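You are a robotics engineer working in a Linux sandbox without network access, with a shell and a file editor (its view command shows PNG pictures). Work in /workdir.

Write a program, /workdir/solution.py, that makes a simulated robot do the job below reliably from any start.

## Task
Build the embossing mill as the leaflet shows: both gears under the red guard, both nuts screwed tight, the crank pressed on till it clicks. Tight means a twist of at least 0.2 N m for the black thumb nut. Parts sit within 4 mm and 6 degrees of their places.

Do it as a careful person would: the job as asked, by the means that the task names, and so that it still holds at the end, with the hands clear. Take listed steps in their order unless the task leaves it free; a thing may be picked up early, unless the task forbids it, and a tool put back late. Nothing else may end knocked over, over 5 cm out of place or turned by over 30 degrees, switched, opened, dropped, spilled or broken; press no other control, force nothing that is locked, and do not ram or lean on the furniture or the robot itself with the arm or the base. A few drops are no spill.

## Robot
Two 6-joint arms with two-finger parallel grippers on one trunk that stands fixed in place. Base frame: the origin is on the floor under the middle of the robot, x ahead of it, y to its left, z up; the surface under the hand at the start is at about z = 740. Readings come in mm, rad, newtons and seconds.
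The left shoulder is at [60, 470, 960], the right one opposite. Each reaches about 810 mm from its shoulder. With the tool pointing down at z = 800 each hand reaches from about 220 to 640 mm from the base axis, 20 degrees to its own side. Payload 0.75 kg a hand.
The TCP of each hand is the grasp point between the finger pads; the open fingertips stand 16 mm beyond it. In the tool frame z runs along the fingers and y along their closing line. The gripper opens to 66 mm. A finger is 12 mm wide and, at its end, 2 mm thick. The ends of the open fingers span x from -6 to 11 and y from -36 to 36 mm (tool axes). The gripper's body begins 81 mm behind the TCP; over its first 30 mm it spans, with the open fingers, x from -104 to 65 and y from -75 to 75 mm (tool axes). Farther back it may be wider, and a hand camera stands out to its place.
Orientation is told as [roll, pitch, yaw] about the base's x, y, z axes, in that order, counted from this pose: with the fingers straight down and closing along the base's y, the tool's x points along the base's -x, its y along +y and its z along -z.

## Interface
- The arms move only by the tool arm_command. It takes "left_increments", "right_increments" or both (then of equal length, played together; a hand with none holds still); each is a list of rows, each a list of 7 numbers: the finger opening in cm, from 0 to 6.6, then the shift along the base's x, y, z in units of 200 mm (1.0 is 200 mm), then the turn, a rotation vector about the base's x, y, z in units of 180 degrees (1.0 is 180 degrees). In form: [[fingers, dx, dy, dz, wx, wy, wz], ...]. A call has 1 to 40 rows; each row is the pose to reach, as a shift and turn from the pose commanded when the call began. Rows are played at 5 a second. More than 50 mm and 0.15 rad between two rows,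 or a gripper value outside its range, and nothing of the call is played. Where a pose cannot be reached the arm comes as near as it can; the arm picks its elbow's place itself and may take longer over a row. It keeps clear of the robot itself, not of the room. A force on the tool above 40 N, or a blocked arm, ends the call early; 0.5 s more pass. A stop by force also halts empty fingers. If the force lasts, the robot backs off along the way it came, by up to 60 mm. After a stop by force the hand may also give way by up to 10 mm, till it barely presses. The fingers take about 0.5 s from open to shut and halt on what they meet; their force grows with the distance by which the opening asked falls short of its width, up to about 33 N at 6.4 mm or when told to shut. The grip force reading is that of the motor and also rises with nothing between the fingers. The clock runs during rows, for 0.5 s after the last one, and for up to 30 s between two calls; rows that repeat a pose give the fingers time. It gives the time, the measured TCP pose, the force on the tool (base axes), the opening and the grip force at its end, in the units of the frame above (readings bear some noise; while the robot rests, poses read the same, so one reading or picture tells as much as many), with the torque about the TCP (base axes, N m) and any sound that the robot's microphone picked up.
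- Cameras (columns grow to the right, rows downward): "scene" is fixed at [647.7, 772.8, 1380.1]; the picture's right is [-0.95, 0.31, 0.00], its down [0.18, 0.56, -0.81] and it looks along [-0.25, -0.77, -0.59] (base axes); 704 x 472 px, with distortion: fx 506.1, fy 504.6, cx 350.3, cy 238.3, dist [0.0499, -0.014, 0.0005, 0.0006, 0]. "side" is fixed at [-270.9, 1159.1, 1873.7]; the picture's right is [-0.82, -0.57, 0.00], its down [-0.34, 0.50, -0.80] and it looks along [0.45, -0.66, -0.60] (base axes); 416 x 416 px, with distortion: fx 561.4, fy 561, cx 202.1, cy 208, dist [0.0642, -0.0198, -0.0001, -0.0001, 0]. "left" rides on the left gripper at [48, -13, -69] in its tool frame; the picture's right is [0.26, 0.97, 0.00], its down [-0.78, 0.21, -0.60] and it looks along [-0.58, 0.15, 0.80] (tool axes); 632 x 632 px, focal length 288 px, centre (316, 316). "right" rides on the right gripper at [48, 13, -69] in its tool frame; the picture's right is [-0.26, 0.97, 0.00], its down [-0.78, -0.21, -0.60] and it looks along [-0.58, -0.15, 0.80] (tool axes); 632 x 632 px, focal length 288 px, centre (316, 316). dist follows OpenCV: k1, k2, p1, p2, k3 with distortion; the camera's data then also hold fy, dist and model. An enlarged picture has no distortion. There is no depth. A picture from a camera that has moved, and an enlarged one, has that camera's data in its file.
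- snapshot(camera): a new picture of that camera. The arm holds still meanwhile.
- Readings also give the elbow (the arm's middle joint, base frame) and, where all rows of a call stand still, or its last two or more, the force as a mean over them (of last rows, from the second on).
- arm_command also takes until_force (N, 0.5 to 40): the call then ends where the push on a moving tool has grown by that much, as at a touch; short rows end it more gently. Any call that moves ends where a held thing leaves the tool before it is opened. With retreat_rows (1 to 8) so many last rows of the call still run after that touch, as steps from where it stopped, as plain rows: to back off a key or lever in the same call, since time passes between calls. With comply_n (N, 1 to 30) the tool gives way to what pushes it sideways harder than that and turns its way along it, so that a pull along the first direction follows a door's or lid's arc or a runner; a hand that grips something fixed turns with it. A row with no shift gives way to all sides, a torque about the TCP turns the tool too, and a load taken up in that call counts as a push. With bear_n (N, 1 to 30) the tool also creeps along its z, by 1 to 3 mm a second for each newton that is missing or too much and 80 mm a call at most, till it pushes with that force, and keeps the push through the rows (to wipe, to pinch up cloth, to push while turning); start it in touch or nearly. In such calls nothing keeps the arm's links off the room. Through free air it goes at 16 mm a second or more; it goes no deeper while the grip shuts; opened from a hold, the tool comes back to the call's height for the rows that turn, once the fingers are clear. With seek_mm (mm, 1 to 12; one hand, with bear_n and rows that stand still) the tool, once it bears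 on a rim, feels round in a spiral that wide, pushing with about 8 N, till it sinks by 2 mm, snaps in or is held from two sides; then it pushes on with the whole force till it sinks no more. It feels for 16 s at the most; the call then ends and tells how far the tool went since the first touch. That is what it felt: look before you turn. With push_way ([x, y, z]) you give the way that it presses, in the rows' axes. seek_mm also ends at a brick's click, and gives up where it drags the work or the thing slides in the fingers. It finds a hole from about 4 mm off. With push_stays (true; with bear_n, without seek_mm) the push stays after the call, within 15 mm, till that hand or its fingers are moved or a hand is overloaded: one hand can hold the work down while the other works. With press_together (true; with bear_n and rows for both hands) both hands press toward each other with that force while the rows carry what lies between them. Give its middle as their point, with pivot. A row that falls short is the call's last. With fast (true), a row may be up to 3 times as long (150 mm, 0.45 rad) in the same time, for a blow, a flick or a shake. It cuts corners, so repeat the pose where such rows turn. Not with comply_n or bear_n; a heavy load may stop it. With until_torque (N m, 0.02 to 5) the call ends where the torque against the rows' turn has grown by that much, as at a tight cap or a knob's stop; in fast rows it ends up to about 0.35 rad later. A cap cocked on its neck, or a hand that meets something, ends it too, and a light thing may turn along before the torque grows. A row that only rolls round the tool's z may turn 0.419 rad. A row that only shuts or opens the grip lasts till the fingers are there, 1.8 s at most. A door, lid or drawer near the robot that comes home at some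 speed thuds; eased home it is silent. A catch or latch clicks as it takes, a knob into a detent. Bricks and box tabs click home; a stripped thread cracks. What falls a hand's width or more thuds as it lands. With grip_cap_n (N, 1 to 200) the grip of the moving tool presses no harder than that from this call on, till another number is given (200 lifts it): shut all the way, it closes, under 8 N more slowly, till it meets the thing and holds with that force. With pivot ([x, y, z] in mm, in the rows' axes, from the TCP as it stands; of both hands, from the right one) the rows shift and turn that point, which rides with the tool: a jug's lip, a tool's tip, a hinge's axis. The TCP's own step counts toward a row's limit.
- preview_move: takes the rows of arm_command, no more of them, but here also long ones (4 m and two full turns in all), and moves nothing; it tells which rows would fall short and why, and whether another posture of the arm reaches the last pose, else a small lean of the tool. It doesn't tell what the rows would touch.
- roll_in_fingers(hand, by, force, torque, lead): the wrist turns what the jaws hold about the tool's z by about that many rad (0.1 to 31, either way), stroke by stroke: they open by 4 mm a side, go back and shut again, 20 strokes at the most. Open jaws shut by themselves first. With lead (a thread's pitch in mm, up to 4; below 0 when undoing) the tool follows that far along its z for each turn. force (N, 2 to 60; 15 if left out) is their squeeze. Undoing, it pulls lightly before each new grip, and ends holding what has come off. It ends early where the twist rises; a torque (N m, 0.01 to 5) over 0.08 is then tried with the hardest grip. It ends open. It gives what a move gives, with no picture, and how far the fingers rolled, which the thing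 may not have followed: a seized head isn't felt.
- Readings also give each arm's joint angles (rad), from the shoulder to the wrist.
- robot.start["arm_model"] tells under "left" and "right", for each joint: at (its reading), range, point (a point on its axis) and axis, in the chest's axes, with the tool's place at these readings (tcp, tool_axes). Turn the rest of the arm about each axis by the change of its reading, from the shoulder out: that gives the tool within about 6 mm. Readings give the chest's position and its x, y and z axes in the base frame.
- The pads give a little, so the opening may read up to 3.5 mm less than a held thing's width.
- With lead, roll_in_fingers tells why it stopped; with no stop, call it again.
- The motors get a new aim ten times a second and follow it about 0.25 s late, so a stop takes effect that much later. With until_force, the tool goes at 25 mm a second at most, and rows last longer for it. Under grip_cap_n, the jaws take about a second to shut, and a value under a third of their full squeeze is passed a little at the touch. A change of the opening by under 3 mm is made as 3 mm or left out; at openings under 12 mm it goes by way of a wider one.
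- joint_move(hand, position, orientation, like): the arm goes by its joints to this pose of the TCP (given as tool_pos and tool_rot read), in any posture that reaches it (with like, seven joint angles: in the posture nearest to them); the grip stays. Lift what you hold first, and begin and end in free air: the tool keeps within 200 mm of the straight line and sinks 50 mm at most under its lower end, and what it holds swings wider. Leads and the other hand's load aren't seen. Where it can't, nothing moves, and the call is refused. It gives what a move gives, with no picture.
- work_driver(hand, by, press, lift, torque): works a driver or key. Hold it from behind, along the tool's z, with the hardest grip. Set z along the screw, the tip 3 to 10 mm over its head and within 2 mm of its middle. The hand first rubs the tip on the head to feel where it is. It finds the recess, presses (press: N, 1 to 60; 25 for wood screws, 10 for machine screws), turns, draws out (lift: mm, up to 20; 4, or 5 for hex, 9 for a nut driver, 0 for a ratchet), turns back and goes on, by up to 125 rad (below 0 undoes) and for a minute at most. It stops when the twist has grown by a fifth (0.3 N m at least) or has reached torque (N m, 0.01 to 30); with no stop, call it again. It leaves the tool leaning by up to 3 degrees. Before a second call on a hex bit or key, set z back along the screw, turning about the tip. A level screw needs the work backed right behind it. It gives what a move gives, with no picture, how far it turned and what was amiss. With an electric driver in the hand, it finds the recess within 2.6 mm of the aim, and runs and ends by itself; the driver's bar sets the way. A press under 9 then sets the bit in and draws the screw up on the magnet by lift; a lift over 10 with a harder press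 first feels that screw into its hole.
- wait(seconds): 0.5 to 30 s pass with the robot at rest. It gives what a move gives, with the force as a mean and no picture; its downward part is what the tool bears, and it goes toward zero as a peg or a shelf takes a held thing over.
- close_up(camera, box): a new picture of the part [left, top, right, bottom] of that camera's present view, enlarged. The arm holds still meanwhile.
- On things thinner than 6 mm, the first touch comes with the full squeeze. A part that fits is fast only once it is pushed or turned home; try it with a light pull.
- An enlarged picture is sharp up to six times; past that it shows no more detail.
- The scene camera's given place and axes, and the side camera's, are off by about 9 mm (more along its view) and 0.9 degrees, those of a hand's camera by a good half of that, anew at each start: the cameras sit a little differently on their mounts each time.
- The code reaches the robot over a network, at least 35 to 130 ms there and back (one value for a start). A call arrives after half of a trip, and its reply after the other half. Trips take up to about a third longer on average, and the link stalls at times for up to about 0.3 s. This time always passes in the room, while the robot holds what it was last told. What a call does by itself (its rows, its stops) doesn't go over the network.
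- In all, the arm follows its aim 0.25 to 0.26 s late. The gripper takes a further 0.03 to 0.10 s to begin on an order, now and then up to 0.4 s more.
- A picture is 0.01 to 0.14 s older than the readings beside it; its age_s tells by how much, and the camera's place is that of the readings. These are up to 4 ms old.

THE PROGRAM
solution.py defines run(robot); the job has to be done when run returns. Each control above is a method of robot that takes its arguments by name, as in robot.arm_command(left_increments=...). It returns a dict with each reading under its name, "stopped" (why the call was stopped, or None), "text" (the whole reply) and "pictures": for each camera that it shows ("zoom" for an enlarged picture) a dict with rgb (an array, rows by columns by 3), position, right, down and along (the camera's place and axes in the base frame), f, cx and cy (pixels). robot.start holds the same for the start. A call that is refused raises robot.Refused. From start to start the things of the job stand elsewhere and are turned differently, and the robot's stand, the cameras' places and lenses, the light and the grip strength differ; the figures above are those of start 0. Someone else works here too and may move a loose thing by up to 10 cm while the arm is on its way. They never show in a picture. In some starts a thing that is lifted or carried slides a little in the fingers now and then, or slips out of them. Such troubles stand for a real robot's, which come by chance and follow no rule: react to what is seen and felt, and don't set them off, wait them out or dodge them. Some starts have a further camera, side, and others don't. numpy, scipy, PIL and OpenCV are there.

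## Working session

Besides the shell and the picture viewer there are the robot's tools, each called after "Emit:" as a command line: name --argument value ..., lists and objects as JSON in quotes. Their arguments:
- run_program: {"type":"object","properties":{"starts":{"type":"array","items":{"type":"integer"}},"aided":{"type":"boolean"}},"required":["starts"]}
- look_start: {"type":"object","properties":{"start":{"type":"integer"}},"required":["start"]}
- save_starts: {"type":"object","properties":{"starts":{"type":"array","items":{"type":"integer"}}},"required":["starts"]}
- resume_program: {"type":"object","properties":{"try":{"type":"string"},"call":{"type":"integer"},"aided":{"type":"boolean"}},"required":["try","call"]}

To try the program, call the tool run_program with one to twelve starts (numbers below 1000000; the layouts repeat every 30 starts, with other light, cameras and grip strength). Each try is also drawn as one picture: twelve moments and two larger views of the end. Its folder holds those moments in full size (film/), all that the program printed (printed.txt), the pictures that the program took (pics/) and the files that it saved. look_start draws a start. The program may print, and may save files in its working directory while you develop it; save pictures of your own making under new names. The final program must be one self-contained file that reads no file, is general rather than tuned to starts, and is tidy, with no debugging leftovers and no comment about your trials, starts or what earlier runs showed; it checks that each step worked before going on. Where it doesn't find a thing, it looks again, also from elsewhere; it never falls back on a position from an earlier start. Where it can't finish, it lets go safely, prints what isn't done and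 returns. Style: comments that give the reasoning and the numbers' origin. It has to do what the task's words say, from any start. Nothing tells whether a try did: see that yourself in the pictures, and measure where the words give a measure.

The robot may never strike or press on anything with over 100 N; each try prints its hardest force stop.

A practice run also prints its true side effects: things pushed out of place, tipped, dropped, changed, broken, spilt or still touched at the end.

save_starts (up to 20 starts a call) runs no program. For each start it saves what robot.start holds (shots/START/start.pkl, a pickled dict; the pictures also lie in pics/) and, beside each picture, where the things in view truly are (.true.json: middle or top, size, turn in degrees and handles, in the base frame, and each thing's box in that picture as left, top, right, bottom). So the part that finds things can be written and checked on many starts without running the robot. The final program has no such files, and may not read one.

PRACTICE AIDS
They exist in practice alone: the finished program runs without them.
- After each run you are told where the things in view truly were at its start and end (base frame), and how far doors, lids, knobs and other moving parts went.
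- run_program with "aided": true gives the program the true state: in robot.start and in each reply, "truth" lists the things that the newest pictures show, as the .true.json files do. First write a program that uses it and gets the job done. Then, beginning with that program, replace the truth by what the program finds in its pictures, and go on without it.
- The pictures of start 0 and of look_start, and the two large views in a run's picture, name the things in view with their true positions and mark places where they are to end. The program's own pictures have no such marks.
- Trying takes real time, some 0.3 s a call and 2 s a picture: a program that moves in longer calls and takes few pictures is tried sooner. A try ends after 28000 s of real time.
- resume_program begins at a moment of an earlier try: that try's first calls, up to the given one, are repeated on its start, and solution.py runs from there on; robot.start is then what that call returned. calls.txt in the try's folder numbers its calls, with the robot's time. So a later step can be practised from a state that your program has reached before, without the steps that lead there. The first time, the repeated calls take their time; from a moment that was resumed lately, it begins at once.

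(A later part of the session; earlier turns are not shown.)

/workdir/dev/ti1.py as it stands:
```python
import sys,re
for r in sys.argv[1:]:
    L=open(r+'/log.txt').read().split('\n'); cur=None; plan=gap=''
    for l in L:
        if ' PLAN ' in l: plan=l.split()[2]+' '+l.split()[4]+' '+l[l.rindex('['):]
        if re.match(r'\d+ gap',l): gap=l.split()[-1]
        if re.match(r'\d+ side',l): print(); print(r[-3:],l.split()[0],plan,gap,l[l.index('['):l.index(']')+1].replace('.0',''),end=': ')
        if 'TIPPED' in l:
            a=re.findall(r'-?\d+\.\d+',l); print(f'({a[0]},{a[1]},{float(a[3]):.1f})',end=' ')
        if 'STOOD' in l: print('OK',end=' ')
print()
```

```bash
cd /workdir; python3 dev/ti1.py runs/035_* runs/034_* | cut -c1-260; grep -n "side" runs/035_start183/log.txt | head -5
```

```text
180 669 guard left [-66.3   0.0   4.8]  50.0 [ 0 -1  0]: (0.0,-0.5,-8.9) OK 
180 690 table left [ 0.0 50.0  4.8]  58.0 [-1  0  0]: (4.3,-2.1,-0.6) (2.6,1.1,-0.2) (3.1,-1.6,-0.6) (2.8,2.7,-0.6) (2.3,1.5,-0.6) (2.7,-3.6,-0.9) (1.0,6.4,-0.7) 
180 741 table left [ 0.0 50.0  4.8]  58.0 [-1  0  0]: (2.2,0.7,-0.6) (3.3,1.7,-0.4) (2.3,-0.9,-0.8) (2.7,3.5,-0.5) (2.4,2.8,-0.8) (1.1,-2.4,-1.0) (2.1,8.1,-0.9) 
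180 795 table left [ 0.0 50.0  4.8]  58.0 [-1  0  0]: (3.0,-0.7,-0.8) (3.1,0.5,-0.5) (0.7,-0.9,-3.3) OK 
180 827 table left [  0.0 -50.0   4.8]  58.0 [-1 -0  0]: (3.4,-0.0,-0.7) (2.5,0.6,-0.7) (0.3,1.4,-7.8) OK 
182 662 guard left [-66.3   0.0   4.8]  50.0 [ 0 -1  0]: (0.3,-0.1,-6.3) OK 
182 701 table right [ 0.0 50.0  4.8]  58.0 [ 1 -0 -0]: (0.1,-0.9,-5.8) OK 
182 754 table left [  0.0 -50.0   4.8]  58.0 [ 1  0 -0]: (0.7,1.1,-5.0) OK 
183 752 guard left [-66.3   0.0   4.8]  50.0 [ 0 -1  0]: (-0.2,-0.2,-6.8) OK 
183 789 table left [ 0.0 50.0  4.8]  58.0 [-1  0  0]: (3.4,2.2,0.7) (2.1,1.7,0.0) (2.9,0.2,-0.5) (0.9,5.5,-0.3) (1.3,4.5,0.2) (0.6,-2.0,0.1) (3.2,6.4,-0.7) 
183 842 table left [ 0.0 50.0  4.8]  58.0 [-1  0  0]: (2.9,2.9,-0.8) (2.9,2.8,-0.4) (2.3,-0.4,-1.0) (2.2,6.0,-0.6) (2.1,5.4,0.1) (2.1,-3.0,0.4) (2.4,7.1,-0.1) 
183 894 table left [ 0.0 50.0  4.8]  58.0 [-1  0  0]: (2.1,3.8,-0.7) (2.6,5.1,0.1) (2.2,-0.1,-0.7) (3.0,5.0,0.4) (1.7,2.2,-0.8) (-0.4,1.5,-2.8) (2.4,6.3,0.1) 
183 947 table left [ 0.0 50.0  4.8]  58.0 [-1  0  0]: (2.6,3.4,-0.6) (3.2,3.2,0.3) (1.8,-0.8,-1.1) (3.0,5.9,-0.5) (2.0,2.9,-0.4) (0.4,-0.9,-2.6) (2.4,7.3,0.6) 
183 997 table left [ 0.0 50.0  4.8]  58.0 [-1  0  0]: (3.1,2.3,-0.4) (1.2,6.4,0.3) (1.8,0.5,-0.5) (1.8,9.0,0.4) (2.2,1.6,0.5) (1.9,-2.3,-0.9) (2.2,7.7,-0.4) 
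183 1050 table left [ 0.0 50.0  4.8]  58.0 [-1  0  0]: (3.5,4.3,-0.4) (3.3,2.1,-0.7) (2.3,0.2,-0.5) (2.9,6.0,-0.6) (-0.5,5.0,0.3) (0.4,-1.7,-0.3) (2.9,6.3,-0.4) 
183 1100 table left [ 0.0 50.0  4.8]  58.0 [-1  0  0]: (0.7,5.5,0.4) (3.1,2.8,-0.6) (2.9,-1.2,0.4) (1.4,6.8,0.4) (2.7,2.2,0.7) (1.0,-2.5,-0.9) (2.1,7.3,-0.5) 
183 1150 table left [ 0.0 50.0  4.8]  58.0 [-1  0  0]: (2.1,4.4,0.4) (2.2,2.0,-0.4) (2.7,-1.0,1.0) (1.5,4.4,-0.5) (1.8,2.4,1.0) (0.8,-0.0,-1.0) (2.1,7.6,-0.3) 
183 1200 table left [ 0.0 50.0  4.8]  58.0 [-1  0  0]: (2.5,2.4,-0.5) (2.1,1.6,-0.4) (2.3,-1.5,-0.3) (2.0,5.1,-0.3) (2.5,1.9,-0.7) (2.0,-2.9,-0.4) (2.9,6.4,-0.6) 
183 1252 table left [ 0.0 50.0  4.8]  58.0 [-1  0  0]: (2.1,4.0,-0.4) (1.9,2.8,-0.5) (3.3,0.1,1.1) (1.4,6.9,-0.5) (2.5,2.1,0.3) (0.6,-0.6,-1.8) (2.8,6.6,-0.4) 
183 1302 table left [ 0.0 50.0  4.8]  58.0 [-1  0  0]: (1.0,2.7,0.1) (2.0,3.6,-0.5) (1.6,0.5,0.2) (2.2,4.7,-0.2) (1.0,2.5,0.2) (1.6,-2.4,-1.0) (2.8,7.1,-0.4) 
183 1356 table left [ 0.0 50.0  4.8]  58.0 [-1  0  0]: (2.8,3.2,0.2) (2.2,3.8,0.0) (2.8,-1.3,-0.8) (2.6,5.4,-0.5) (1.9,1.8,-0.6) (3.1,-3.0,-0.8) (3.2,7.8,-0.6) 
183 1404 table left [ 0.0 50.0  4.8]  58.0 [-1  0  0]: (3.3,3.6,-0.5) (2.8,3.0,-0.6) (3.6,1.0,-0.4) (2.7,5.9,-0.5) (3.3,2.0,-0.5) (1.4,-2.7,-1.0) (2.6,7.1,-0.4) 
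184 740 guard left [-66.3   0.0   4.8]  50.0 [ 0 -1  0]: (-0.7,-3.1,-5.0) OK 
188 762 guard left [-66.3   0.0   4.8]  50.0 [ 0 -1  0]: (-0.2,-0.4,-6.6) OK 
188 802 table right [ 0.0 50.0  4.8]  58.0 [ 1 -0 -0]: (-0.5,-1.6,-7.2) OK 
188 897 table left [  0.0 -50.0   4.8]  58.0 [ 1  0 -0]: (-0.2,1.1,-4.8) OK 
191 771 guard left [-66.3   0.0   4.8]  50.0 [ 0 -1  0]: (0.0,-0.4,-6.0) OK 
191 796 table left [ 0.0 50.0  4.8]  58.0 [-1  0  0]: (-0.6,3.6,-0.4) (-0.6,-32.9,6.5) (-2.9,3.7,-4.2) OK 
191 859 table left [ 0.0 50.0  4.8]  58.0 [-1  0  0]: (-0.0,-0.4,-6.9) OK 
191 900 table left [  0.0 -50.0   4.8]  58.0 [-1 -0  0]: (0.2,2.2,-6.9) OK 
192 709 guard left [-66.3   0.0   4.8]  50.0 [ 0 -1  0]: (-0.2,0.3,-6.2) OK 
192 762 table left [ 0.0 50.0  4.8]  58.0 [-1  0  0]: (0.9,5.6,1.5) (0.7,4.9,0.1) (-0.5,6.1,0.3) (3.0,-12.9,-3.5) OK 
192 875 table right [ 0.0 50.0  4.8]  58.0 [ 1 -0 -0]: (0.1,-0.9,-4.2) OK 
192 997 table right [  0.0 -50.0   4.8]  58.0 [-1 -0  0]: (-0.3,2.5,-1.2) (0.1,1.8,-6.8) OK 
205 701 guard left [-66.3   0.0   4.8]  50.0 [-0  1 -0]: (0.5,-0.3,-8.0) OK 
205 727 table left [ 0.0 50.0  4.8]  58.0 [-1  0  0]: (-0.8,4.2,1.3) (-0.2,-0.4,-3.5) OK 
205 789 table right [  0.0 -50.0   4.8]  58.0 [ 1  0 -0]: (0.1,1.9,-6.0) OK 
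205 938 table left [ 0.0 50.0  4.8]  58.0 [-1  0  0]: (1.0,-1.3,-6.0) OK 
626:752 side [ 0.0 -1.0  0.0] 0.23 0.25 
663:789 side [-1.0  0.0  0.0] 0.46 inf 
738:842 side [-1.0  0.0  0.0] 0.56 inf 
812:894 side [-1.0  0.0  0.0] 0.59 inf 
887:947 side [-1.0  0.0  0.0] 0.54 inf 
```

```bash
cd /workdir; sed -n '655,700p' runs/035_start183/log.txt | cut -c1-220; grep -n "table" src/c_models.py; sed -n 1,60p src/c_models.py
```

```text
782 see table 0.72 163 [ 1.5 -0.7  0.4] [-0.5 -1.7 -0.0] [309.6 230.0 737.6] #281
783 settle [ 0.3 -0.9  1.0] [-0.2 -0.2 -0.1] [-1.3  3.1 -0.3  0.3  2.4  1.0]  
784 gap 57.2 58.0 
786 held 0.61 10 [ 0.6 -0.5 -0.9] [0.4 0.2 0.3] 57.2 #282
787 travel [0.8 1.5 2.6] [ 2.1  6.7 -4.3  1.7 -2.4  1.4]  
788 held 0.63 0 [ 0.1  0.0 -0.5] [ 0.1 -0.4  0.1] 57.2 #283
789 base 0.89 128 #284
789 room 0.38 1.27 
789 side [-1.0  0.0  0.0] 0.46 inf 
791 held 0.71 0 [-0.1  0.0  0.1] [-0.0 -0.0  0.1] 57.2 #285
791 local 0.79 152 [-0.2 -0.6  0.2] #286
791   LEANED [ 8.1 -1.4  0.0] over entry 9.02 left 20.92 [-12.9 -10.1   0.2] [-0.8  1.4 -1.2] 
791      corner 0 [2.4 2.2 0.5] [  1.1  11.4 -25.6  -2.3   9.2   8.9] 
793 held 0.69 0 [0.0 0.0 0.0] [-0.0  0.0 -0.0] 57.2 #287
793 local 0.77 158 [-0.4 -0.3  0.2] #288
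793   LEANED [ 6.2 -3.0  0.0] over entry 8.79 left 20.69 [-13.1  -9.9   0.2] [-6.3  8.5 -3.9] 
793      corner 0 [0.5 0.6 0.3] [-0.9  3.1 -6.9  0.7  5.0  3.0] 
795 held 0.71 0 [-0.2  0.5 -0.0] [-0.6 -0.1 -0.3] 57.2 #289
795 local 0.92 136 [-0.4 -0.3  0.2] #290
795   TIPPED [3.4 2.2 0.0] over entry 0.72 left 12.62 [-3.3 -2.2  0.2] [-8.3 10.8 -1.3] 
797 held 0.71 0 [ 0.0  0.0 -0.0] [ 0.0 -0.0 -0.0] 57.2 #291
797 local 0.8 152 [-0.4 -0.5  0.0] #292
797   LEANED [ 5.8 -3.2  0.0] over entry 4.67 left 16.57 [-13.3  -9.7   0.1] [ 8.3 -7.1 -3.2] 
797      corner 0 [ 0.1  0.4 -3.8] [  0.4  12.3 -10.3  -1.1   1.5   0.5] 
799 held 0.73 0 [-0.6  0.1  0.2] [-0.1 -0.4 -0.1] 57.2 #293
799 local 0.88 152 [-0.3 -0.3  0.2] #294
799   TIPPED [2.1 1.7 0.0] over entry 0.02 left 11.92 [-3.7 -1.6 -0.0] [-2.1  4.9 -0.3] 
801 held 0.7 0 [ 0.5 -0.5 -0.2] [0.6 0.4 0.3] 57.2 #295
801 local 0.79 161 [-0.4 -0.5 -0.2] #296
801   LEANED [ 5.6 -6.2  0.0] over entry 8.82 left 20.72 [-12.8  -9.2  -0.4] [-2.2  2.5 -3.1] 
801      corner 3 [-0.1  0.5  0.5] [ 1.0  3.0 -5.6  0.3  3.2  0.1] 
803 held 0.65 0 [ 1.7 -0.4 -0.7] [0.5 1.5 0.2] 57.2 #297
803 local 0.93 125 [-0.4 -0.2  0.3] #298
803   TIPPED [2.9 0.2 0.0] over entry -0.51 left 11.39 [-1.8 -1.0 -0.3] [-1.2 -1.0 -0.5] 
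805 held 0.71 0 [-1.7  0.4  0.6] [-0.4 -1.5 -0.2] 57.2 #299
805 local 0.78 155 [-0.3 -0.2  0.2] #300
805   LEANED [ 6.9 -1.6  0.0] over entry 8.25 left 20.15 [-14.3 -10.5   0.4] [ 11.0 -12.8  -2.4] 
805      corner -3 [ 1.2 -1.2 -0.5] [ 0.8 -0.1  0.3 -2.0 -4.9  4.0] 
807 held 0.66 3 [ 0.1  0.1 -0.1] [-0.2  0.1 -0.1] 57.2 #301
807 local 0.9 148 [-0.4 -0.2  0.3] #302
807   TIPPED [0.9 5.5 0.0] over entry -0.34 left 11.56 [-3.3 -1.5 -0.1] [-7.4  9.4 -2.5] 
809 held 0.71 0 [-0.1 -0.2  0.1] [ 0.2 -0.1  0.0] 57.2 #303
809 local 0.77 164 [-0.5 -0.5 -0.1] #304
809   LEANED [ 4.8 -4.3  0.0] over entry 9.41 left 21.31 [-13.3  -9.7  -0.2] [ 3.1 -4.2 -1.9] 
809      corner 0 [-0.9 -0.6  0.9] [ 0.5 -4.2  6.2  0.1 -1.6 -2.6] 
811 held 0.62 0 [ 2.1 -0.5 -0.9] [0.6 1.7 0.4] 57.2 #305
3:# The mill's frame has its origin on the table midway between the posts, x along the rollers
63:    'table': Shape([box((-29, 29), (-22, 22), (52.8, 60)), box((-11.6, 11.6), (-6.75, 6.75), (0, 52.8))], (), 2.0),
# ----------------------------------------------------------------------------------------
# The kit and the hand. All sizes are measured from close-up pictures, to about 0.2 mm.
# The mill's frame has its origin on the table midway between the posts, x along the rollers
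# toward the crank and z up. Each part's frame has the mill's axes when the part is in place.
# ----------------------------------------------------------------------------------------

POST_X, POST_TOP, SLOT_FLOOR = 44.0, 99.3, 35.4
DECK_Z, SOCKET_FLOOR = 16.7, 4.8
STUD_Y, STUD_TOP, PIN_TOP = 18.0, 115.8, 106.5


def base_shape():
    solids = [prism(rounded((-84, 64), (-72, 72), 8.3), 2, 0, DECK_Z)]
    cuts = [box((-76.1, -56.6), (-25.2, 25.2), (SOCKET_FLOOR, DECK_Z))]
    for s in (1, -1):
        x = sorted((s * 37.3, s * 50.7))
        solids.append(prism([(-33.4, DECK_Z), (33.4, DECK_Z), (23.9, SLOT_FLOOR), (-23.9, SLOT_FLOOR)], 0, *x))
        cuts.append(box((-12, 12), sorted((s * 42.9, s * 57.0)), (SOCKET_FLOOR, DECK_Z)))
        for t in (1, -1):
            post = [(11.5, SLOT_FLOOR), (23.9, SLOT_FLOOR), (23.9, 98), (22.9, POST_TOP), (12.5, POST_TOP), (11.5, 98)]
            solids.append(prism(np.multiply(post, (t, 1)), 0, *x))
            top, centre = STUD_TOP if s == t else PIN_TOP, (s * POST_X, t * STUD_Y)
            solids += [cone(2.9, 2.9, 2, POST_TOP, top - 1.8, centre, 12), cone(2.9, 2, 2, top - 1.8, top, centre, 12)]
    return Shape(solids, cuts, 3.0)


def bearing_shape(height, grooves, inset=0.0):
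    """Where rounded edges glint, they show `inset` within the true outline."""
    x, y, z = 10.4 - inset, 15 - inset, height / 2 - inset
    solids = [box((-7.55, 7.55), (-11, 11), (-z, z))] + [box(flange, (-y, y), (-z, z)) for flange in ((-x, -7.55), (7.55, x))]
    cuts = [prism(circle(6.2, (0, 0), 10, 0, -s * np.pi) + (0, s * z), 0, -x, x) for s in grooves]
    return Shape(solids, cuts, 1.4)


def roller_shape(end):
    """The gear's teeth show no steady edge, so it only takes up room."""
    return Shape([cone(15, 15, 0, -30.2, 30.2, sides=32), cone(14.2, 15, 0, -31, -30.2, sides=32),
                  cone(15, 14.2, 0, 30.2, 31, sides=32), cone(6, 6, 0, -59, -31), cone(6, 6, 0, 31, end),
                  prism(circle(16.6), 0, -67, -59, edges=False)], (), 2.0)


def crank_shape():
    """The origin is the bore's mouth; the arm points along -z."""
    knob = (0, -48.5)
    arm = np.vstack([circle(10, (0, 0), 8, 0, np.pi), circle(7.2, knob, 8, np.pi, 2 * np.pi)])
    return Shape([cone(10, 10, 0, 0, 17.7), prism(arm, 0, 17.7, 23.6), cone(6, 10, 0, 23.6, 29, knob),
                  cone(10, 10, 0, 29, 56.5, knob), cone(10, 6, 0, 56.5, 62, knob)], [cone(6.2, 6.2, 0, 0, 12)], 2.0)


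SHAPES = {
    'base': base_shape(),
    'bronze': bearing_shape(14, [1], 0.15),
    'spacer': bearing_shape(31, [1, -1]),
    'white': bearing_shape(18, [-1]),
    'steel': roller_shape(55),
    'brass': roller_shape(73),
    'plate': Shape([prism(rounded((-54, 54), (-25, 25), 3), 2, -4, 4)],
                   [cone(3.55, 3.55, 2, -4, 4, (s * POST_X, t * STUD_Y), 16) for s in (1, -1) for t in (1, -1)], 2.0),
    'nut': Shape([cone(12.7, 12.7, 2, -3.2, 6, sides=32), cone(12.7, 12, 2, 6, 7, sides=32),
                  cone(9, 9, 2, -7, -3.2)], [cone(3, 3, 2, -7, 3, sides=12)], 1.2),
```

```bash
cd /workdir; tail -22 runs/035_start190/log.txt | cut -c1-200; tail -2 runs/035_start190/views.txt | cut -c1-260; cat src/n_fastening.py
```

```text
612   TWISTS 0.58 [22.0 19.0 22.0 27.0 29.0 31.0 25.0 37.0 38.0 38.0 41.0 39.0 42.0 42.0 36.0 34.0 36.0 35.0 32.0 35.0 29.0 25.0 32.0 25.0 27.0 33.0 39.0 43.0 48.0] 
616 EXC 
  File "solution.py", line 1184, in route
    for t in np.linspace(0, 1, int(4 * arm.row_size(a, b)) + 2)[1:]:
                                       ~~~~~~~~~~~~^^^^^^
  File "solution.py", line 701, in row_size
    d = change(self.forward(a), self.forward(b))
  File "solution.py", line 75, in change
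    return np.r_[B[:3, 3] - A[:3, 3], rot_log(B[:3, :3] @ A[:3, :3].T)]
                                      ~~~~~~~^^^^^^^^^^^^^^^^^^^^^^^^^
  File "solution.py", line 42, in rot_log
    return Rotation.from_matrix(R).as_rotvec()
           ~~~~~~~~~~~~~~~~~~~~^^^
  File "scipy/spatial/transform/_rotation.pyx", line 1159, in scipy.spatial.transform._rotation.Rotation.from_matrix
    u, s, vh = gufunc(a, signature=signature)
               ~~~~~~^^^^^^^^^^^^^^^^^^^^^^^^
    raise LinAlgError("SVD did not converge")
numpy.linalg.LinAlgError: SVD did not converge
 
616 END 1019.2 cpu 185 
{"c": 582, "arm": "left", "q": [1.0493704454445223, 0.9922244583320878, 0.5982002153284904, 0.04007218430730083, 1.578452178793226, 0.9963003044758841], "gap": 36.1, "f": 1274.7, "centre": [348.6, 494.5], "errors": [0.011756868155838356, 0.000372564047554651, 
{"c": 616, "arm": "left", "q": [1.0472344407798888, NaN, NaN, NaN, NaN, NaN], "gap": 36.4, "f": 469.8, "centre": [254.4, 514.2], "errors": [0.011756868155838356, 0.000372564047554651, -0.005595148748225673, -0.04216238326293817, -0.020870691358554183, 0.047946
# ----------------------------------------------------------------------------------------
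# Making fast: the nuts are screwed down, and the crank is pressed home.
# ----------------------------------------------------------------------------------------

PITCH = 1.0
STROKE = 2.6        # the wrist turns from -2.6 to 2.6 rad of its range of pi each way
NUT_OPENING = 36.0
TIGHT = 0.42        # N m: the 0.2 that is asked for, 0.1 for the wrist's friction, and a margin


class Screwing:
    """The fingertips' middle is 2.9 mm off the tool's axis, so the arm has to circle the nut's."""

    def __init__(self, hands, arm, seat, left):
        self.hands, self.arm, self.seat, self.nut = hands, arm, seat, seat.thing
        self.left = left            # how far the nut has yet to go down
        self.place()

    def place(self):
        self.nut.fitted = shifted(self.seat.T, UP * self.left)
        self.nut.T, self.nut.cov = self.hands.base.T @ self.nut.fitted, spread((0.5, 0.5, 2), 1)

    def roll(self):
        return self.arm.q[5] * self.arm.sign

    def around(self, roll):
        """The tool's pose for gripping the nut with the wrist at this angle."""
        tips = self.nut.T[:3, 3] - 1.5 * UP
        plain = self.arm.solve(by_the_tips(tips, DOWN))[5] * self.arm.sign
        return by_the_tips(tips, DOWN @ rot_z(roll - plain))

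    def look(self):
        self.place()
        if self.hands.see(self.arm, self.nut, 2) is not None:
            self.left = max(self.nut.T[2, 3] - TABLE_Z - self.seat.T[2, 3], 0)

    def regrip(self, roll, newtons):
        arm = self.arm
        arm.grip(NUT_OPENING)
        rolls = np.linspace(self.roll(), roll, int(abs(roll - self.roll()) / 0.38) + 2)[1:]
        arm.follow(arm.solve(np.array([self.around(r) for r in rolls])), hold=1, fast=True)
        self.look()
        if abs(change(arm.tool(), self.around(roll))[:3]).max() > 2.5:
            arm.settle(self.around(roll), 2.5)
        arm.grip(0, newtons)
        if not 21 < arm.gap < 29:
            raise Setback('the nut is not on its stud')

    def stroke(self):
        """One turn of the wrist. True if the twist rose."""
        arm, start, T, axis = self.arm, self.roll(), self.arm.tool(), self.nut.T[:3, 3]
        turns = np.linspace(0, STROKE - start, int(abs(STROKE - start) / 0.38) + 2)[1:]
        path = arm.solve(np.array([pose(axis, rot_z(-turn)) @ pose(-axis) @ T for turn in turns]))
        stopped = arm.follow(path, hold=0, fast=self.left > 1.3, until_torque=0.12)     # gently as it comes to its seat
        note('  STROKE', self.left, self.roll() - start, arm.gap, arm.twist, arm.force, apply(inv(arm.tool()), axis), (stopped or '')[:70])
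        self.left = max(self.left - PITCH * (self.roll() - start) / (2 * np.pi), 0)
        if stopped:
            arm.rest()
        return bool(stopped)

    def tighten(self):
        """Small steps of the wrist alone, with the full squeeze, till the twist is there."""
        arm = self.arm
        self.regrip(-1.0, 200)
        twists = []
        while len(twists) < 40 and not (len(twists) > 1 and np.mean(twists[-2:]) > TIGHT):
            arm.play([arm.aim + np.r_[np.zeros(5), 0.03 * arm.sign]] * 2)
            twists.append(arm.twist)
        note('  TWISTS', self.left, np.array(twists) * 100)
        arm.follow([arm.q], hold=0)
        return np.mean(twists[-2:]) > TIGHT and self.left < 1.5

    def screw(self, gripped):
        """A light squeeze while running it down lets the nut centre itself between the pads."""
        for _ in range(16):         # the thread is 8.5 mm long, and a stroke makes 0.8
            if not gripped:
                self.regrip(-STROKE, 12)
            gripped, down = False, self.left < 0.2
            if (self.stroke() and self.left < 1.5 or down) and self.tighten():
                self.arm.grip(NUT_OPENING)
                self.nut.fitted = self.seat.T
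                return
        raise Setback('the nut does not come tight')


def press_crank(hands, seat):
    """One hand holds the mill by its top plate; the other pushes on the hub with its shut tips."""
    holder, pusher = sorted(hands.arms, key=lambda arm: apply(inv(hands.base.T), arm.shoulder)[0])
    face = seat.thing.fitted[0, 3] + 23.6      # the hub's outer face, before the push

    def holding():
        return hands.base.T @ by_the_tips((-8, 0, POST_TOP + 1), rot_y(-20 * DEG) @ DOWN @ rot_z(np.pi))

    def pushing(before):
        return hands.base.T @ by_the_tips((face + before, 0, seat.T[2, 3]), rot_y(45 * DEG) @ DOWN, tip_x=7.8)

    holder.opening = 64
    hands.travel(holder, backed(holding(), 60))
    hands.check_base(holder)
    holder.settle(holding(), 2.5)
    holder.grip(0)
    note('holder', holder.gap, hand_clearance(holding(), 62, hands.things))
    if not 46 < holder.gap < 54:
        raise Setback('the fingers did not close on the top plate')
    hands.busy = None               # it stays where it is while the other arm works
    try:
        pusher.opening = FULL_GAP
        hands.travel(pusher, shifted(pushing(25), UP * 20))
        hands.check_base(pusher)
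        pusher.grip(0, 8)
        pusher.settle(pushing(9), 1.5, 3)
        way = hands.base.T[:3, 0]
        holder.resistance = -12 * way
        holder.follow([holder.q], hold=1)
        # Friction in the joints takes about a quarter of each push; the arm stops itself at 40 N.
        for newtons in range(0, 45, 5):
            pusher.resistance = newtons * way
            stopped = pusher.follow([pusher.solve(pushing(-2))])
            note('  PUSH', newtons, apply(inv(hands.base.T) @ pusher.tool(), (7.8, 0, TIP_Z)), pusher.force, pusher.clicks, stopped or '')
            if stopped or pusher.clicks + holder.clicks:
                break
        pusher.resistance = np.zeros(3)
        pusher.follow(pusher.line(pushing(20)), hold=0)
    finally:
        holder.resistance, pusher.resistance = np.zeros(3), np.zeros(3)
        holder.rest()
        holder.grip(64)
        hands.withdraw(holder, 60)
        hands.park()
        hands.busy = holder
        hands.calibration.loosen(2, 2)
    if not pusher.clicks + holder.clicks:
        raise Setback('the crank did not click')
```

```bash
cd /workdir; grep -n "" runs/035_start190/log.txt | tail -48 | head -27 | cut -c1-200; tail -8 runs/035_start190/calls.txt; sed -n '/^class View/,/^def screens/p' src/j_seeing.py | head -80; grep -n "class View" src/*.py
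```

```text
518:535 held 0.54 0 [ 0.1  0.0 -0.0] [-0.8  0.9 -0.3] 25.0 #233
519:535 local 0.63 151 [-0.6  0.0 -0.1] #234
520:535   DOWN [ 0.2 -0.4  0.0] over entry -2.24 left 6.26 [-0.5 -0.5  0.4] [-9.1 15.6 -5.1] 
521:536   STROKE 6.26 5.23 25.0 0.03 [ 14.9 -25.2   5.1] [ 2.7  0.4 13.1]  
522:539 see nut 0.55 174 [-1.0 -0.1  0.1] [-0.6  0.4  0.2] [335.5 -40.3 859.8] #235
523:541   STROKE 5.54 5.19 25.2 0.02 [ 14.8 -27.2   4.5] [ 2.5  1.7 16.5]  
524:544 see nut 0.56 174 [-1.3 -0.3  0.1] [-0.7  0.6  0.6] [335.2 -40.5 859.2] #236
525:546   STROKE 4.86 5.18 24.7 0.02 [ 4.0 -8.6 -4.1] [ 3.0  2.0 15.3]  
526:549 see nut 0.61 174 [-0.9 -0.1 -0.0] [-0.5  0.3  0.0] [335.6 -40.3 858.3] #237
527:550 settle [-1.8 -2.1 -2.9] [-0.2 -0.0 -0.2] [-4.0 -3.4 -3.0 -1.3  9.6 -0.0]  
528:551 settle [-1.0 -2.6  3.0] [-0.4 -0.3 -0.1] [-4.0  1.6  7.0  0.7  0.6 -3.0]  
529:553   STROKE 4.03 5.19 25.2 0.05 [ 6.1 -9.4 -0.8] [ 4.0  1.3 12.0]  
530:556 see nut 0.63 174 [-0.9  0.3  0.3] [-0.5  0.6 -0.0] [335.6 -39.9 857.8] #238
531:557 settle [ 0.6  0.8 -0.4] [0.2 0.1 0.1] [ 1.4 -3.1  4.8  0.7 -5.5 -0.0]  
532:559   STROKE 3.47 5.2 25.2 0.07 [ 2.8 -3.4 -0.7] [ 0.7  2.0 17.8]  
533:562 see nut 0.62 174 [-0.9 -0.0  0.0] [-0.7  0.3  0.3] [335.6 -40.2 857.0] #239
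534:563 settle [ 0.3 -0.6 -0.6] [-0.2  0.1  0.1] [ 1.1 -3.4  4.5 -3.3  0.1 -0.0]  
535:565   STROKE 2.67 5.19 25.2 0.04 [ 15.8 -26.7   4.0] [ 2.4  1.3 16.4]  
536:568 see nut 0.6 174 [-0.9 -0.0 -0.6] [-0.6  0.3 -0.2] [335.6 -40.2 855.6] #240
537:571   STROKE 1.3 5.19 25.0 0.06 [ 1.1 -2.2 -5.2] [ 1.4  2.1 17.0]  
538:574 see nut 0.65 175 [-1.0  0.0  0.4] [-0.6  0.7 -0.0] [335.5 -40.2 855.2] #241
539:575 settle [-0.6  1.6 -1.9] [ 0.3  0.3 -0.1] [ 1.0  1.8 -9.9 -1.3  1.3  2.0]  
540:576 settle [ 1.1  0.6 -0.4] [ 0.0 -0.2 -0.1] [ 1.0  1.8 -4.9  3.7  4.3  2.0]  
541:578     SAID arm_command stopped in row 19 (left hand): the torque grew by the amount asked; the commanded pose is now the measured one 
542:578   STROKE 0.86 2.19 25.2 -0.12 [-1.2  2.7  0.8] [ 3.5 -1.8 17.0] stopped in row 19 (left hand): the torque grew by the amount asked; th 
543:582 see nut 0.55 176 [0.4 0.6 0.1] [-0.4  0.2  0.5] [336.9 -39.6 854.9] #242
544:612   TWISTS 0.58 [22.0 19.0 22.0 27.0 29.0 31.0 25.0 37.0 38.0 38.0 41.0 39.0 42.0 42.0 36.0 34.0 36.0 35.0 32.0 35.0 29.0 25.0 32.0 25.0 27.0 33.0 39.0 43.0 48.0] 
609 1012.5 s arm_command
610 1013.5 s arm_command
611 1014.4 s arm_command
612 1015.4 s arm_command
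613 1016.4 s arm_command
614 1017.6 s arm_command
615 1019.2 s arm_command
616 1019.3 s close_up
src/f_calibration.py:5:class View(Picture):
```

```bash
cd /workdir; grep -vE "^[0-9]+ (travel|base|settle|SURVEY)" runs/035_start200/log.txt | cut -c1-190 | sed -n '1,200p' | grep -vE "^[0-9]+ +(held|local|see|HOVER|DOWN|LOWERED|room|gap|SITS)" | head -110
```

```text
130 FOUND 
      guard [401.2  55.5 756.3] up [10.0  0.0  0.0] [85.2 84.6] 
      plate [ 592.0 -338.6  758.3] up [ 0.0 -0.0 10.0] [84.5 78.3] 
      table [594.2 188.9 774.0] up [-0.2 -0.1 10.0] [57.5 56.6 64.1 65.1 63.9] 
      brass [ 504.4 -358.5  769.6] up [-0.3 -0.0 10.0] [51.0 47.5 49.2 54.7 54.7] 
      bronze [401.1  99.2 755.3] up [ 0.0  0.0 10.0] [61.0 72.2 57.3 67.9] 
      table [577.7 291.9 771.2] up [ 0.0  0.0 10.0] [78.5 75.4] 
      steel [ 436.9 -351.1  770.5] up [ 0.1 -0.2 10.0] [46.2 54.7 45.8 53.7] 
      spacer [562.1  69.1 758.2] up [ 0.0  0.0 10.0] [69.1 71.3] 
      spacer [434.4 290.4 759.6] up [ 0.1  0.1 10.0] [72.3 66.0] 
      white [461.4 225.2 756.2] up [ 0.1  0.1 10.0] [89.1 71.7] 
      bronze [601.0  29.3 751.7] up [ 0.7 -4.0  9.2] [70.5 69.8] 
      white [505.8 149.9 754.8] up [ 0.0 -0.0 10.0] [82.7 69.6] 
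      crank [ 593.9 -469.5  757.6] up [ 0.5 10.0  0.4] [56.3 55.6] 
      nut [318.3  85.9 748.9] up [ 0.1 -0.2 10.0] [80.4 53.6 69.9] 
      nut [505.7 300.7 757.8] up [-0.0 -0.0 10.0] [73.6 70.4] 
130 FIXTURES [ 399.2 -262.0  405.9 -523.0  665.3 -516.3  658.6 -255.3] [395.1  41.9 656.4  31.5 666.9 294.6 405.6 305.1] [604.7 169.1 651.3 166.2 658.0 274.1 611.4 277.0] [ 711.0 -253.0  739
130 CHECKPOINT surveyed 194.3 cpu 146 MB 268 
130 CLEAR guard 2.02 left [325.0 205.0 749.4] 
149 CLEAR nut 2.0 left [320.0 400.0 747.0] 
164 CLEAR bronze 2.5 left [530.0 430.0 746.9] 
179 PLACE [ 450.3 -120.4 -106.5] 259.57 
179 SERIES [(np.float64(3.2783674836759293), array([-44.0,   0.0]), array([-9.7,  2.6]), np.int64(13))] 
179 pull right [-44.0   0.0] [-9.7  2.6] 13 13 47.8 11.25 
187   pulled [-1.5  1.6  1.5] [ 5.9 -5.5 -3.4] 48.6 [ 413.7 -109.4  -93.7]  
188     crept [0.1 1.1 1.2] 
189   pulled [-5.2  3.1  0.9] [10.0 -5.5 -2.5] 48.6 [379.3 -96.3 -80.9]  
190     crept [0.0 0.8 0.7] 
191   pulled [-5.2  2.8  0.3] [14.2 -3.1 -3.9] 48.6 [363.3 -89.1 -73.4]  
192     crept [0.0 0.4 0.4] 
196 PLACE [370.4 -90.1 -72.3] 189.79 
196 SERIES [(np.float64(1.6368155017574026), array([-44.0,   0.0]), array([-7.1,  7.1]), np.int64(5))] 
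196 pull right [-44.0   0.0] [-7.1  7.1] 5 5 47.8 11.25 
202     SAID arm_command stopped in row 29 (right hand): the force on the tool passed its limit at 40 N (the readings are from after the stop); the commanded pose is now the measured one 
202   pulled [-31.6  27.8   2.3] [4.6 7.0 2.4] 48.6 [339.1 -53.3 -66.8] stopped in row 29 (right hand): the force on the tool passed its limit at 40 N (the readings are from after the stop);
207 PLACE [368.3 -86.1 -71.6] 187.85 
207 SERIES [(np.float64(6.335985463273773), array([-44.0,   0.0]), array([-9.7, -2.6]), np.int64(1))] 
207 pull left [-44.0   0.0] [-9.7 -2.6] 1 1 47.8 22.5 
216   pulled [-4.9 -3.0  0.8] [ 6.4 13.0 -3.3] 48.6 [361.0 -88.3 -68.9]  
217     crept [ 0.6 -1.0  0.5] 
221 PLACE [367.0 -86.2 -70.3] 191.56 
221 SERIES [(np.float64(1.9308012683247786), array([-44.0,   0.0]), array([-9.7, -2.6]), np.int64(1))] 
221 pull left [-44.0   0.0] [-9.7 -2.6] 1 1 47.8 22.5 
227   pulled [-2.6 -0.2 -1.8] [16.9 -3.4  0.2] 48.6 [359.2 -87.9 -67.7]  
228     crept [-0.6  1.8 -1.3] 
232 PLACE [362.8 -84.6 -68.1] 196.0 
232 SERIES [(np.float64(6.788357977542732), array([44.0,  0.0]), array([-8.7,  5.0]), np.int64(9))] 
232 pull right [44.0  0.0] [-8.7  5.0] 9 9 47.8 0.0 
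241   pulled [-8.0  7.4 -2.7] [  9.3 -14.0  -3.5] 48.6 [327.9 -57.3 -79.3]  
242     crept [ 0.9 -4.9 -2.3] 
243   pulled [-7.2  5.1 -3.8] [  7.5 -17.0  -3.6] 48.6 [310.5 -48.3 -89.7]  
244     crept [ 0.1 -7.5 -3.9] 
248 PLACE [317.7 -60.9 -88.3] 87.74 
248 SERIES [(np.float64(5.5250232403034545), array([44.0,  0.0]), array([-2.6,  9.7]), np.int64(5))] 
248 pull right [44.0  0.0] [-2.6  9.7] 5 5 47.8 0.0 
254     SAID arm_command stopped in row 12 (right hand): the force on the tool passed its limit at 40 N (the readings are from after the stop); the commanded pose is now the measured one 
254   pulled [-11.9  42.8   1.3] [ 2.4  5.1 -0.5] 48.6 [308.2 -12.6 -92.6] stopped in row 12 (right hand): the force on the tool passed its limit at 40 N (the readings are from after the sto
259 PLACE [317.5 -57.9 -88.7] 83.57 
259 SERIES [(np.float64(3.528025774332656), array([44.0,  0.0]), array([-8.7,  5.0]), np.int64(1))] 
259 pull right [44.0  0.0] [-8.7  5.0] 1 1 47.8 0.0 
266   pulled [-0.9  2.9  1.7] [10.2 -7.9 -7.2] 48.6 [311.0 -53.0 -91.5]  
267     crept [-0.1 -1.2  1.3] 
271 PLACE [312.3 -56.5 -91.1] 80.87 
271 SERIES [(np.float64(1.6912679166098974), array([-44.0,   0.0]), array([-5.0,  8.7]), np.int64(7))] 
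271 pull left [-44.0   0.0] [-5.0  8.7] 7 7 47.8 11.25 
279   pulled [-1.1  4.2 -0.7] [  8.6 -15.9  -7.4] 48.6 [292.7 -13.2 -84.9]  
280     crept [ 0.5 -4.7 -0.7] 
281   pulled [-1.4  4.0 -1.0] [ 10.2 -18.4  -5.1] 48.6 [288.5  -4.2 -81.8]  
282     crept [ 1.0 -6.1 -1.6] 
286 PLACE [293.8 -14.4 -81.5] 66.0 
286 SERIES [(np.float64(5.187952991381122), array([44.0,  0.0]), array([-10.0,   0.0]), np.int64(1))] 
286 pull left [44.0  0.0] [-10.0   0.0] 1 1 47.8 11.25 
293   pulled [-4.1  1.6 -1.2] [15.9 -8.6 -5.1] 48.6 [286.2 -14.3 -84.7]  
294     crept [ 0.0  0.5 -1.4] 
298 PLACE [290.8 -15.0 -82.8] 63.0 
298 SERIES [(np.float64(5.1745515790674155), array([-44.0,   0.0]), array([5.0, 8.7]), np.int64(4))] 
298 pull left [-44.0   0.0] [5.0 8.7] 4 4 47.8 0.0 
304   pulled [7.3 7.1 0.5] [ -7.1 -15.6  -3.9] 48.6 [306.4  19.2 -88.8]  
305     crept [ 0.0 -0.6 -0.1] 
309 PLACE [301.0  11.6 -89.6] 10.61 
309 CHECKPOINT dragged 474.5 cpu 171 MB 268 
309 PLAN bronze 0.28 left True [532.4 430.5 746.0] [44.0  0.0 42.4] 
334     SAID arm_command the left tool went since the first touch: [-0.5, 0.7, -61.6] | stopped in row 2 (left hand): it sank and bears again, or is held from two sides; the commanded pose i
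336   FELT [0.5 0.2 0.0] over entry -63.95 left -0.05 [ 1.0 -0.9 -0.3] [  4.6 -10.8  -0.7] 
340 CHECKPOINT bronze 526.3 cpu 173 MB 268 
340 PLAN spacer 3.17 left False [562.1  69.1 758.2] [340.0 320.0 755.5] 
356 PLAN bronze 4.02 right SHOVE [601.0  28.8 751.5] [-108.0   90.0    0.0] 
364 pressed [ 0.8 -1.1  3.8] [0.5 0.8 4.4] 
365 shoved [-108.0   90.0    0.0] [-113.6   92.3   -3.9] [1.6 3.9 1.5] 
372 SETBACK it is not where it was  @fill>bring>shove>find_again
390 FOUND 
      bronze [603.3  30.5 750.2] up [-0.0  5.0  8.7] [69.3 62.2 64.7] 
390 PLAN bronze 4.79 left SHOVE [603.3  30.5 750.2] [-120.0   72.0    0.0] 
397 pressed [-0.8 -0.1 -2.5] [ 12.6 -14.1   2.5] 
398 shoved [-120.0   72.0    0.0] [-125.1   69.0   -7.3] [ 1.8 -2.9 -2.1] 
403 SETBACK it is not where it was  @fill>bring>shove>find_again
414 FOUND 
      bronze [593.6  33.9 744.7] up [-0.1  0.1 10.0] [70.1 69.5] 
414 SETBACK no grip reaches the part  @fill>bring>choose_step
423 FOUND 
      bronze [594.4  32.6 746.9] up [-0.0  0.0 10.0] [71.2 70.0] 
423 SETBACK no grip reaches the part  @fill>bring>choose_step
433 FOUND 
      bronze [593.2  34.2 745.3] up [-0.0  0.0 10.0] [69.4 68.6] 
433 SETBACK no grip reaches the part  @fill>bring>choose_step
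442 FOUND 
      bronze [592.5  33.8 744.9] up [-0.1  0.0 10.0] [70.8 71.7] 
442 SETBACK no grip reaches the part  @fill>bring>choose_step
452 FOUND 
      bronze [595.0  33.5 747.5] up [-0.0 -0.0 10.0] [69.0 70.0] 
```

```bash
cd /workdir; ls runs/035_start200 runs/035_start200/film; cat src/k_dragging.py
```

```text
runs/035_start200:
calls.txt
ck_130.pkl
ck_309.pkl
ck_340.pkl
film
film.png
fit
log.txt
pics
printed.txt
solution.py
start.pkl
views.txt

runs/035_start200/film:
00_0s.png
01_27s.png
02_52s.png
03_125s.png
04_169s.png
05_213s.png
06_281s.png
07_350s.png
08_435s.png
09_550s.png
10_682s.png
11_801s.png
# ----------------------------------------------------------------------------------------
# The base is too heavy to lift, and mostly stands beyond where a hand can work from straight
# above. So it is first slid to a place that both arms reach, with the crank's end to the right.
# Pulled by a post it swings round like a trailer, so pulls at the two ends also turn it.
# ----------------------------------------------------------------------------------------

WORKPLACE = np.array([305.0, 20.0, -90 * DEG])
FOOT_MIDDLE, FOOT_SPREAD = np.array([-8.0, 0.0]), 80.0      # of its friction, fitted to pulls
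# Its friction is about 19 N, of which the wrist's lead makes up for 11. The joints' friction adds
# up to 18 N to the force reading, which stops the arm at 40 N: so pulls are slow.
DRAG_N, DRAG_ROW_MM = 11.0, 2.0
ELBOW_ROOM = 45.0       # parts nearer than this to the workplace are cleared away
FOOTPRINT = rounded((-84, 64), (-72, 72), 8.3)
FOOTPRINT = np.vstack([FOOTPRINT[::2]] + [np.linspace(a, b, 8)[1:-1] for a, b in
                                          zip(FOOTPRINT[4::5], np.roll(FOOTPRINT, -5, 0)[::5])])


def flat_turn(points, heading):
    c, s = np.cos(heading), np.sin(heading)
    return np.stack([c * points[..., 0] - s * points[..., 1], s * points[..., 0] + c * points[..., 1]], -1)


def dragged(place, pin, step, middle=FOOT_MIDDLE, radius=FOOT_SPREAD):
    """A thing's place (x, y, heading) after its point `pin` has been moved by a short step."""
    lever = flat_turn(pin - middle, place[..., 2])
    turn = (lever[..., 0] * step[..., 1] - lever[..., 1] * step[..., 0]) / (radius ** 2 + (lever ** 2).sum(-1))
    at = place[..., :2] + flat_turn(pin, place[..., 2]) + step
    heading = place[..., 2] + turn
    return np.concatenate([at - flat_turn(pin, heading), heading[..., None]], -1)


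def choose_workplace(fixtures, parts):
    """Near the usual one, clear of the mats, and where the fewest parts have to be moved."""
    def cost(place):
        rim = place[:2] + flat_turn(FOOTPRINT, place[2])
        area = Ground([Thing(SHAPES['base'], pose((*place[:2], TABLE_Z), rot_z(place[2])))])
        crowd = sum(area.room(part.corners()).min() < ELBOW_ROOM for part in parts)
        return 3 * max(14 - mats.room(rim).min(), 0) + 8 * crowd + 0.5 * norm(place - WORKPLACE)

    mats = Ground(fixtures)
    return min((WORKPLACE + (x, y, 0) for x in (-24, -16, -8, 0, 8) for y in (-20, -10, 0, 10)), key=cost)


def misplacement(place, goal):
    """In mm of pulling still to do: a radian of turning takes about 200."""
    return np.linalg.norm(place[..., :2] - goal[:2], axis=-1) + 200 * abs(wrap(place[..., 2] - goal[2]))


def plan_pulls(place, goal, arms, ground, stalled):
    """Pulls to begin with, best first: (what its series leaves to do, pin, step, count of steps).
    The first pull is to differ from the `stalled` steps."""
    pins = np.repeat([(POST_X, 0.0), (-POST_X, 0.0)], 24, 0)
    steps = np.tile(circle(10.0, sides=24), (2, 1))
    shoulders = np.array([arm.shoulder[:2] for arm in arms])

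    def room(places):
        return ground.room(places[..., None, :2] + flat_turn(FOOTPRINT, places[..., None, 2])).min(-1)

    def reach(places):
        return (places[..., :2] + flat_turn(pins, places[..., 2]))[..., None, :] - shoulders

    def search(opening):
        """A beam search through the series that open with one of these pulls."""
        beam, paid, firsts = place[None], np.zeros(1), None
        for _ in range(7):
            places = np.repeat(beam[:, None], 48, 1)
            allowed = (np.linalg.norm(reach(places), axis=-1) < 715) & (opening[:, None] | (firsts is not None))
            cost = np.repeat(paid[:, None], 48, 1) + 12
            cost += sum(25 * np.exp(steps @ step / 8 - 12.5) for step in stalled if firsts is None)
            least = np.minimum(room(beam), 8)[:, None] - 1
            found = []
            for count in range(1, 23):
                places = dragged(places, pins, steps)
                spare, ways = room(places), reach(places)
                far, radial = np.linalg.norm(ways, axis=-1), abs((unit(ways) * unit(steps)[:, None]).sum(-1))
                allowed &= (far < 715) & ((spare >= least) & (places[..., 0] > 262))[..., None]
                # A stretched arm shows the most friction when it moves along its own length.
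                cost = cost + 0.5 + 0.3 * (18 - spare).clip(0, None) + ((0.02 + 0.04 * radial) * (far - 590).clip(0, None)).min(-1)
                parent, pull = np.nonzero(allowed.any(-1))
                first = pull * 100 + count if firsts is None else firsts[parent]
                found.append((places[parent, pull], cost[parent, pull], first))
            places, cost, first = (np.concatenate(column) for column in zip(*found))
            if not len(cost):
                return
            order = np.argsort(cost + misplacement(places, goal))
            cells = np.c_[places[order, :2] / 25, wrap(places[order, 2]) / 0.2].round()
            order = order[np.sort(np.unique(cells, axis=0, return_index=True)[1])][:60]
            beam, paid, firsts = places[order], cost[order], first[order]
            yield from zip(paid + 2 * misplacement(beam, goal), misplacement(beam, goal), firsts)

    best = {}
    for _, left, first in sorted([*search(pins[:, 0] > 0), *search(pins[:, 0] < 0)]):
        best.setdefault(first, left)
    return [(left, pins[first // 100], steps[first // 100], first % 100) for first, left in best.items()]
```

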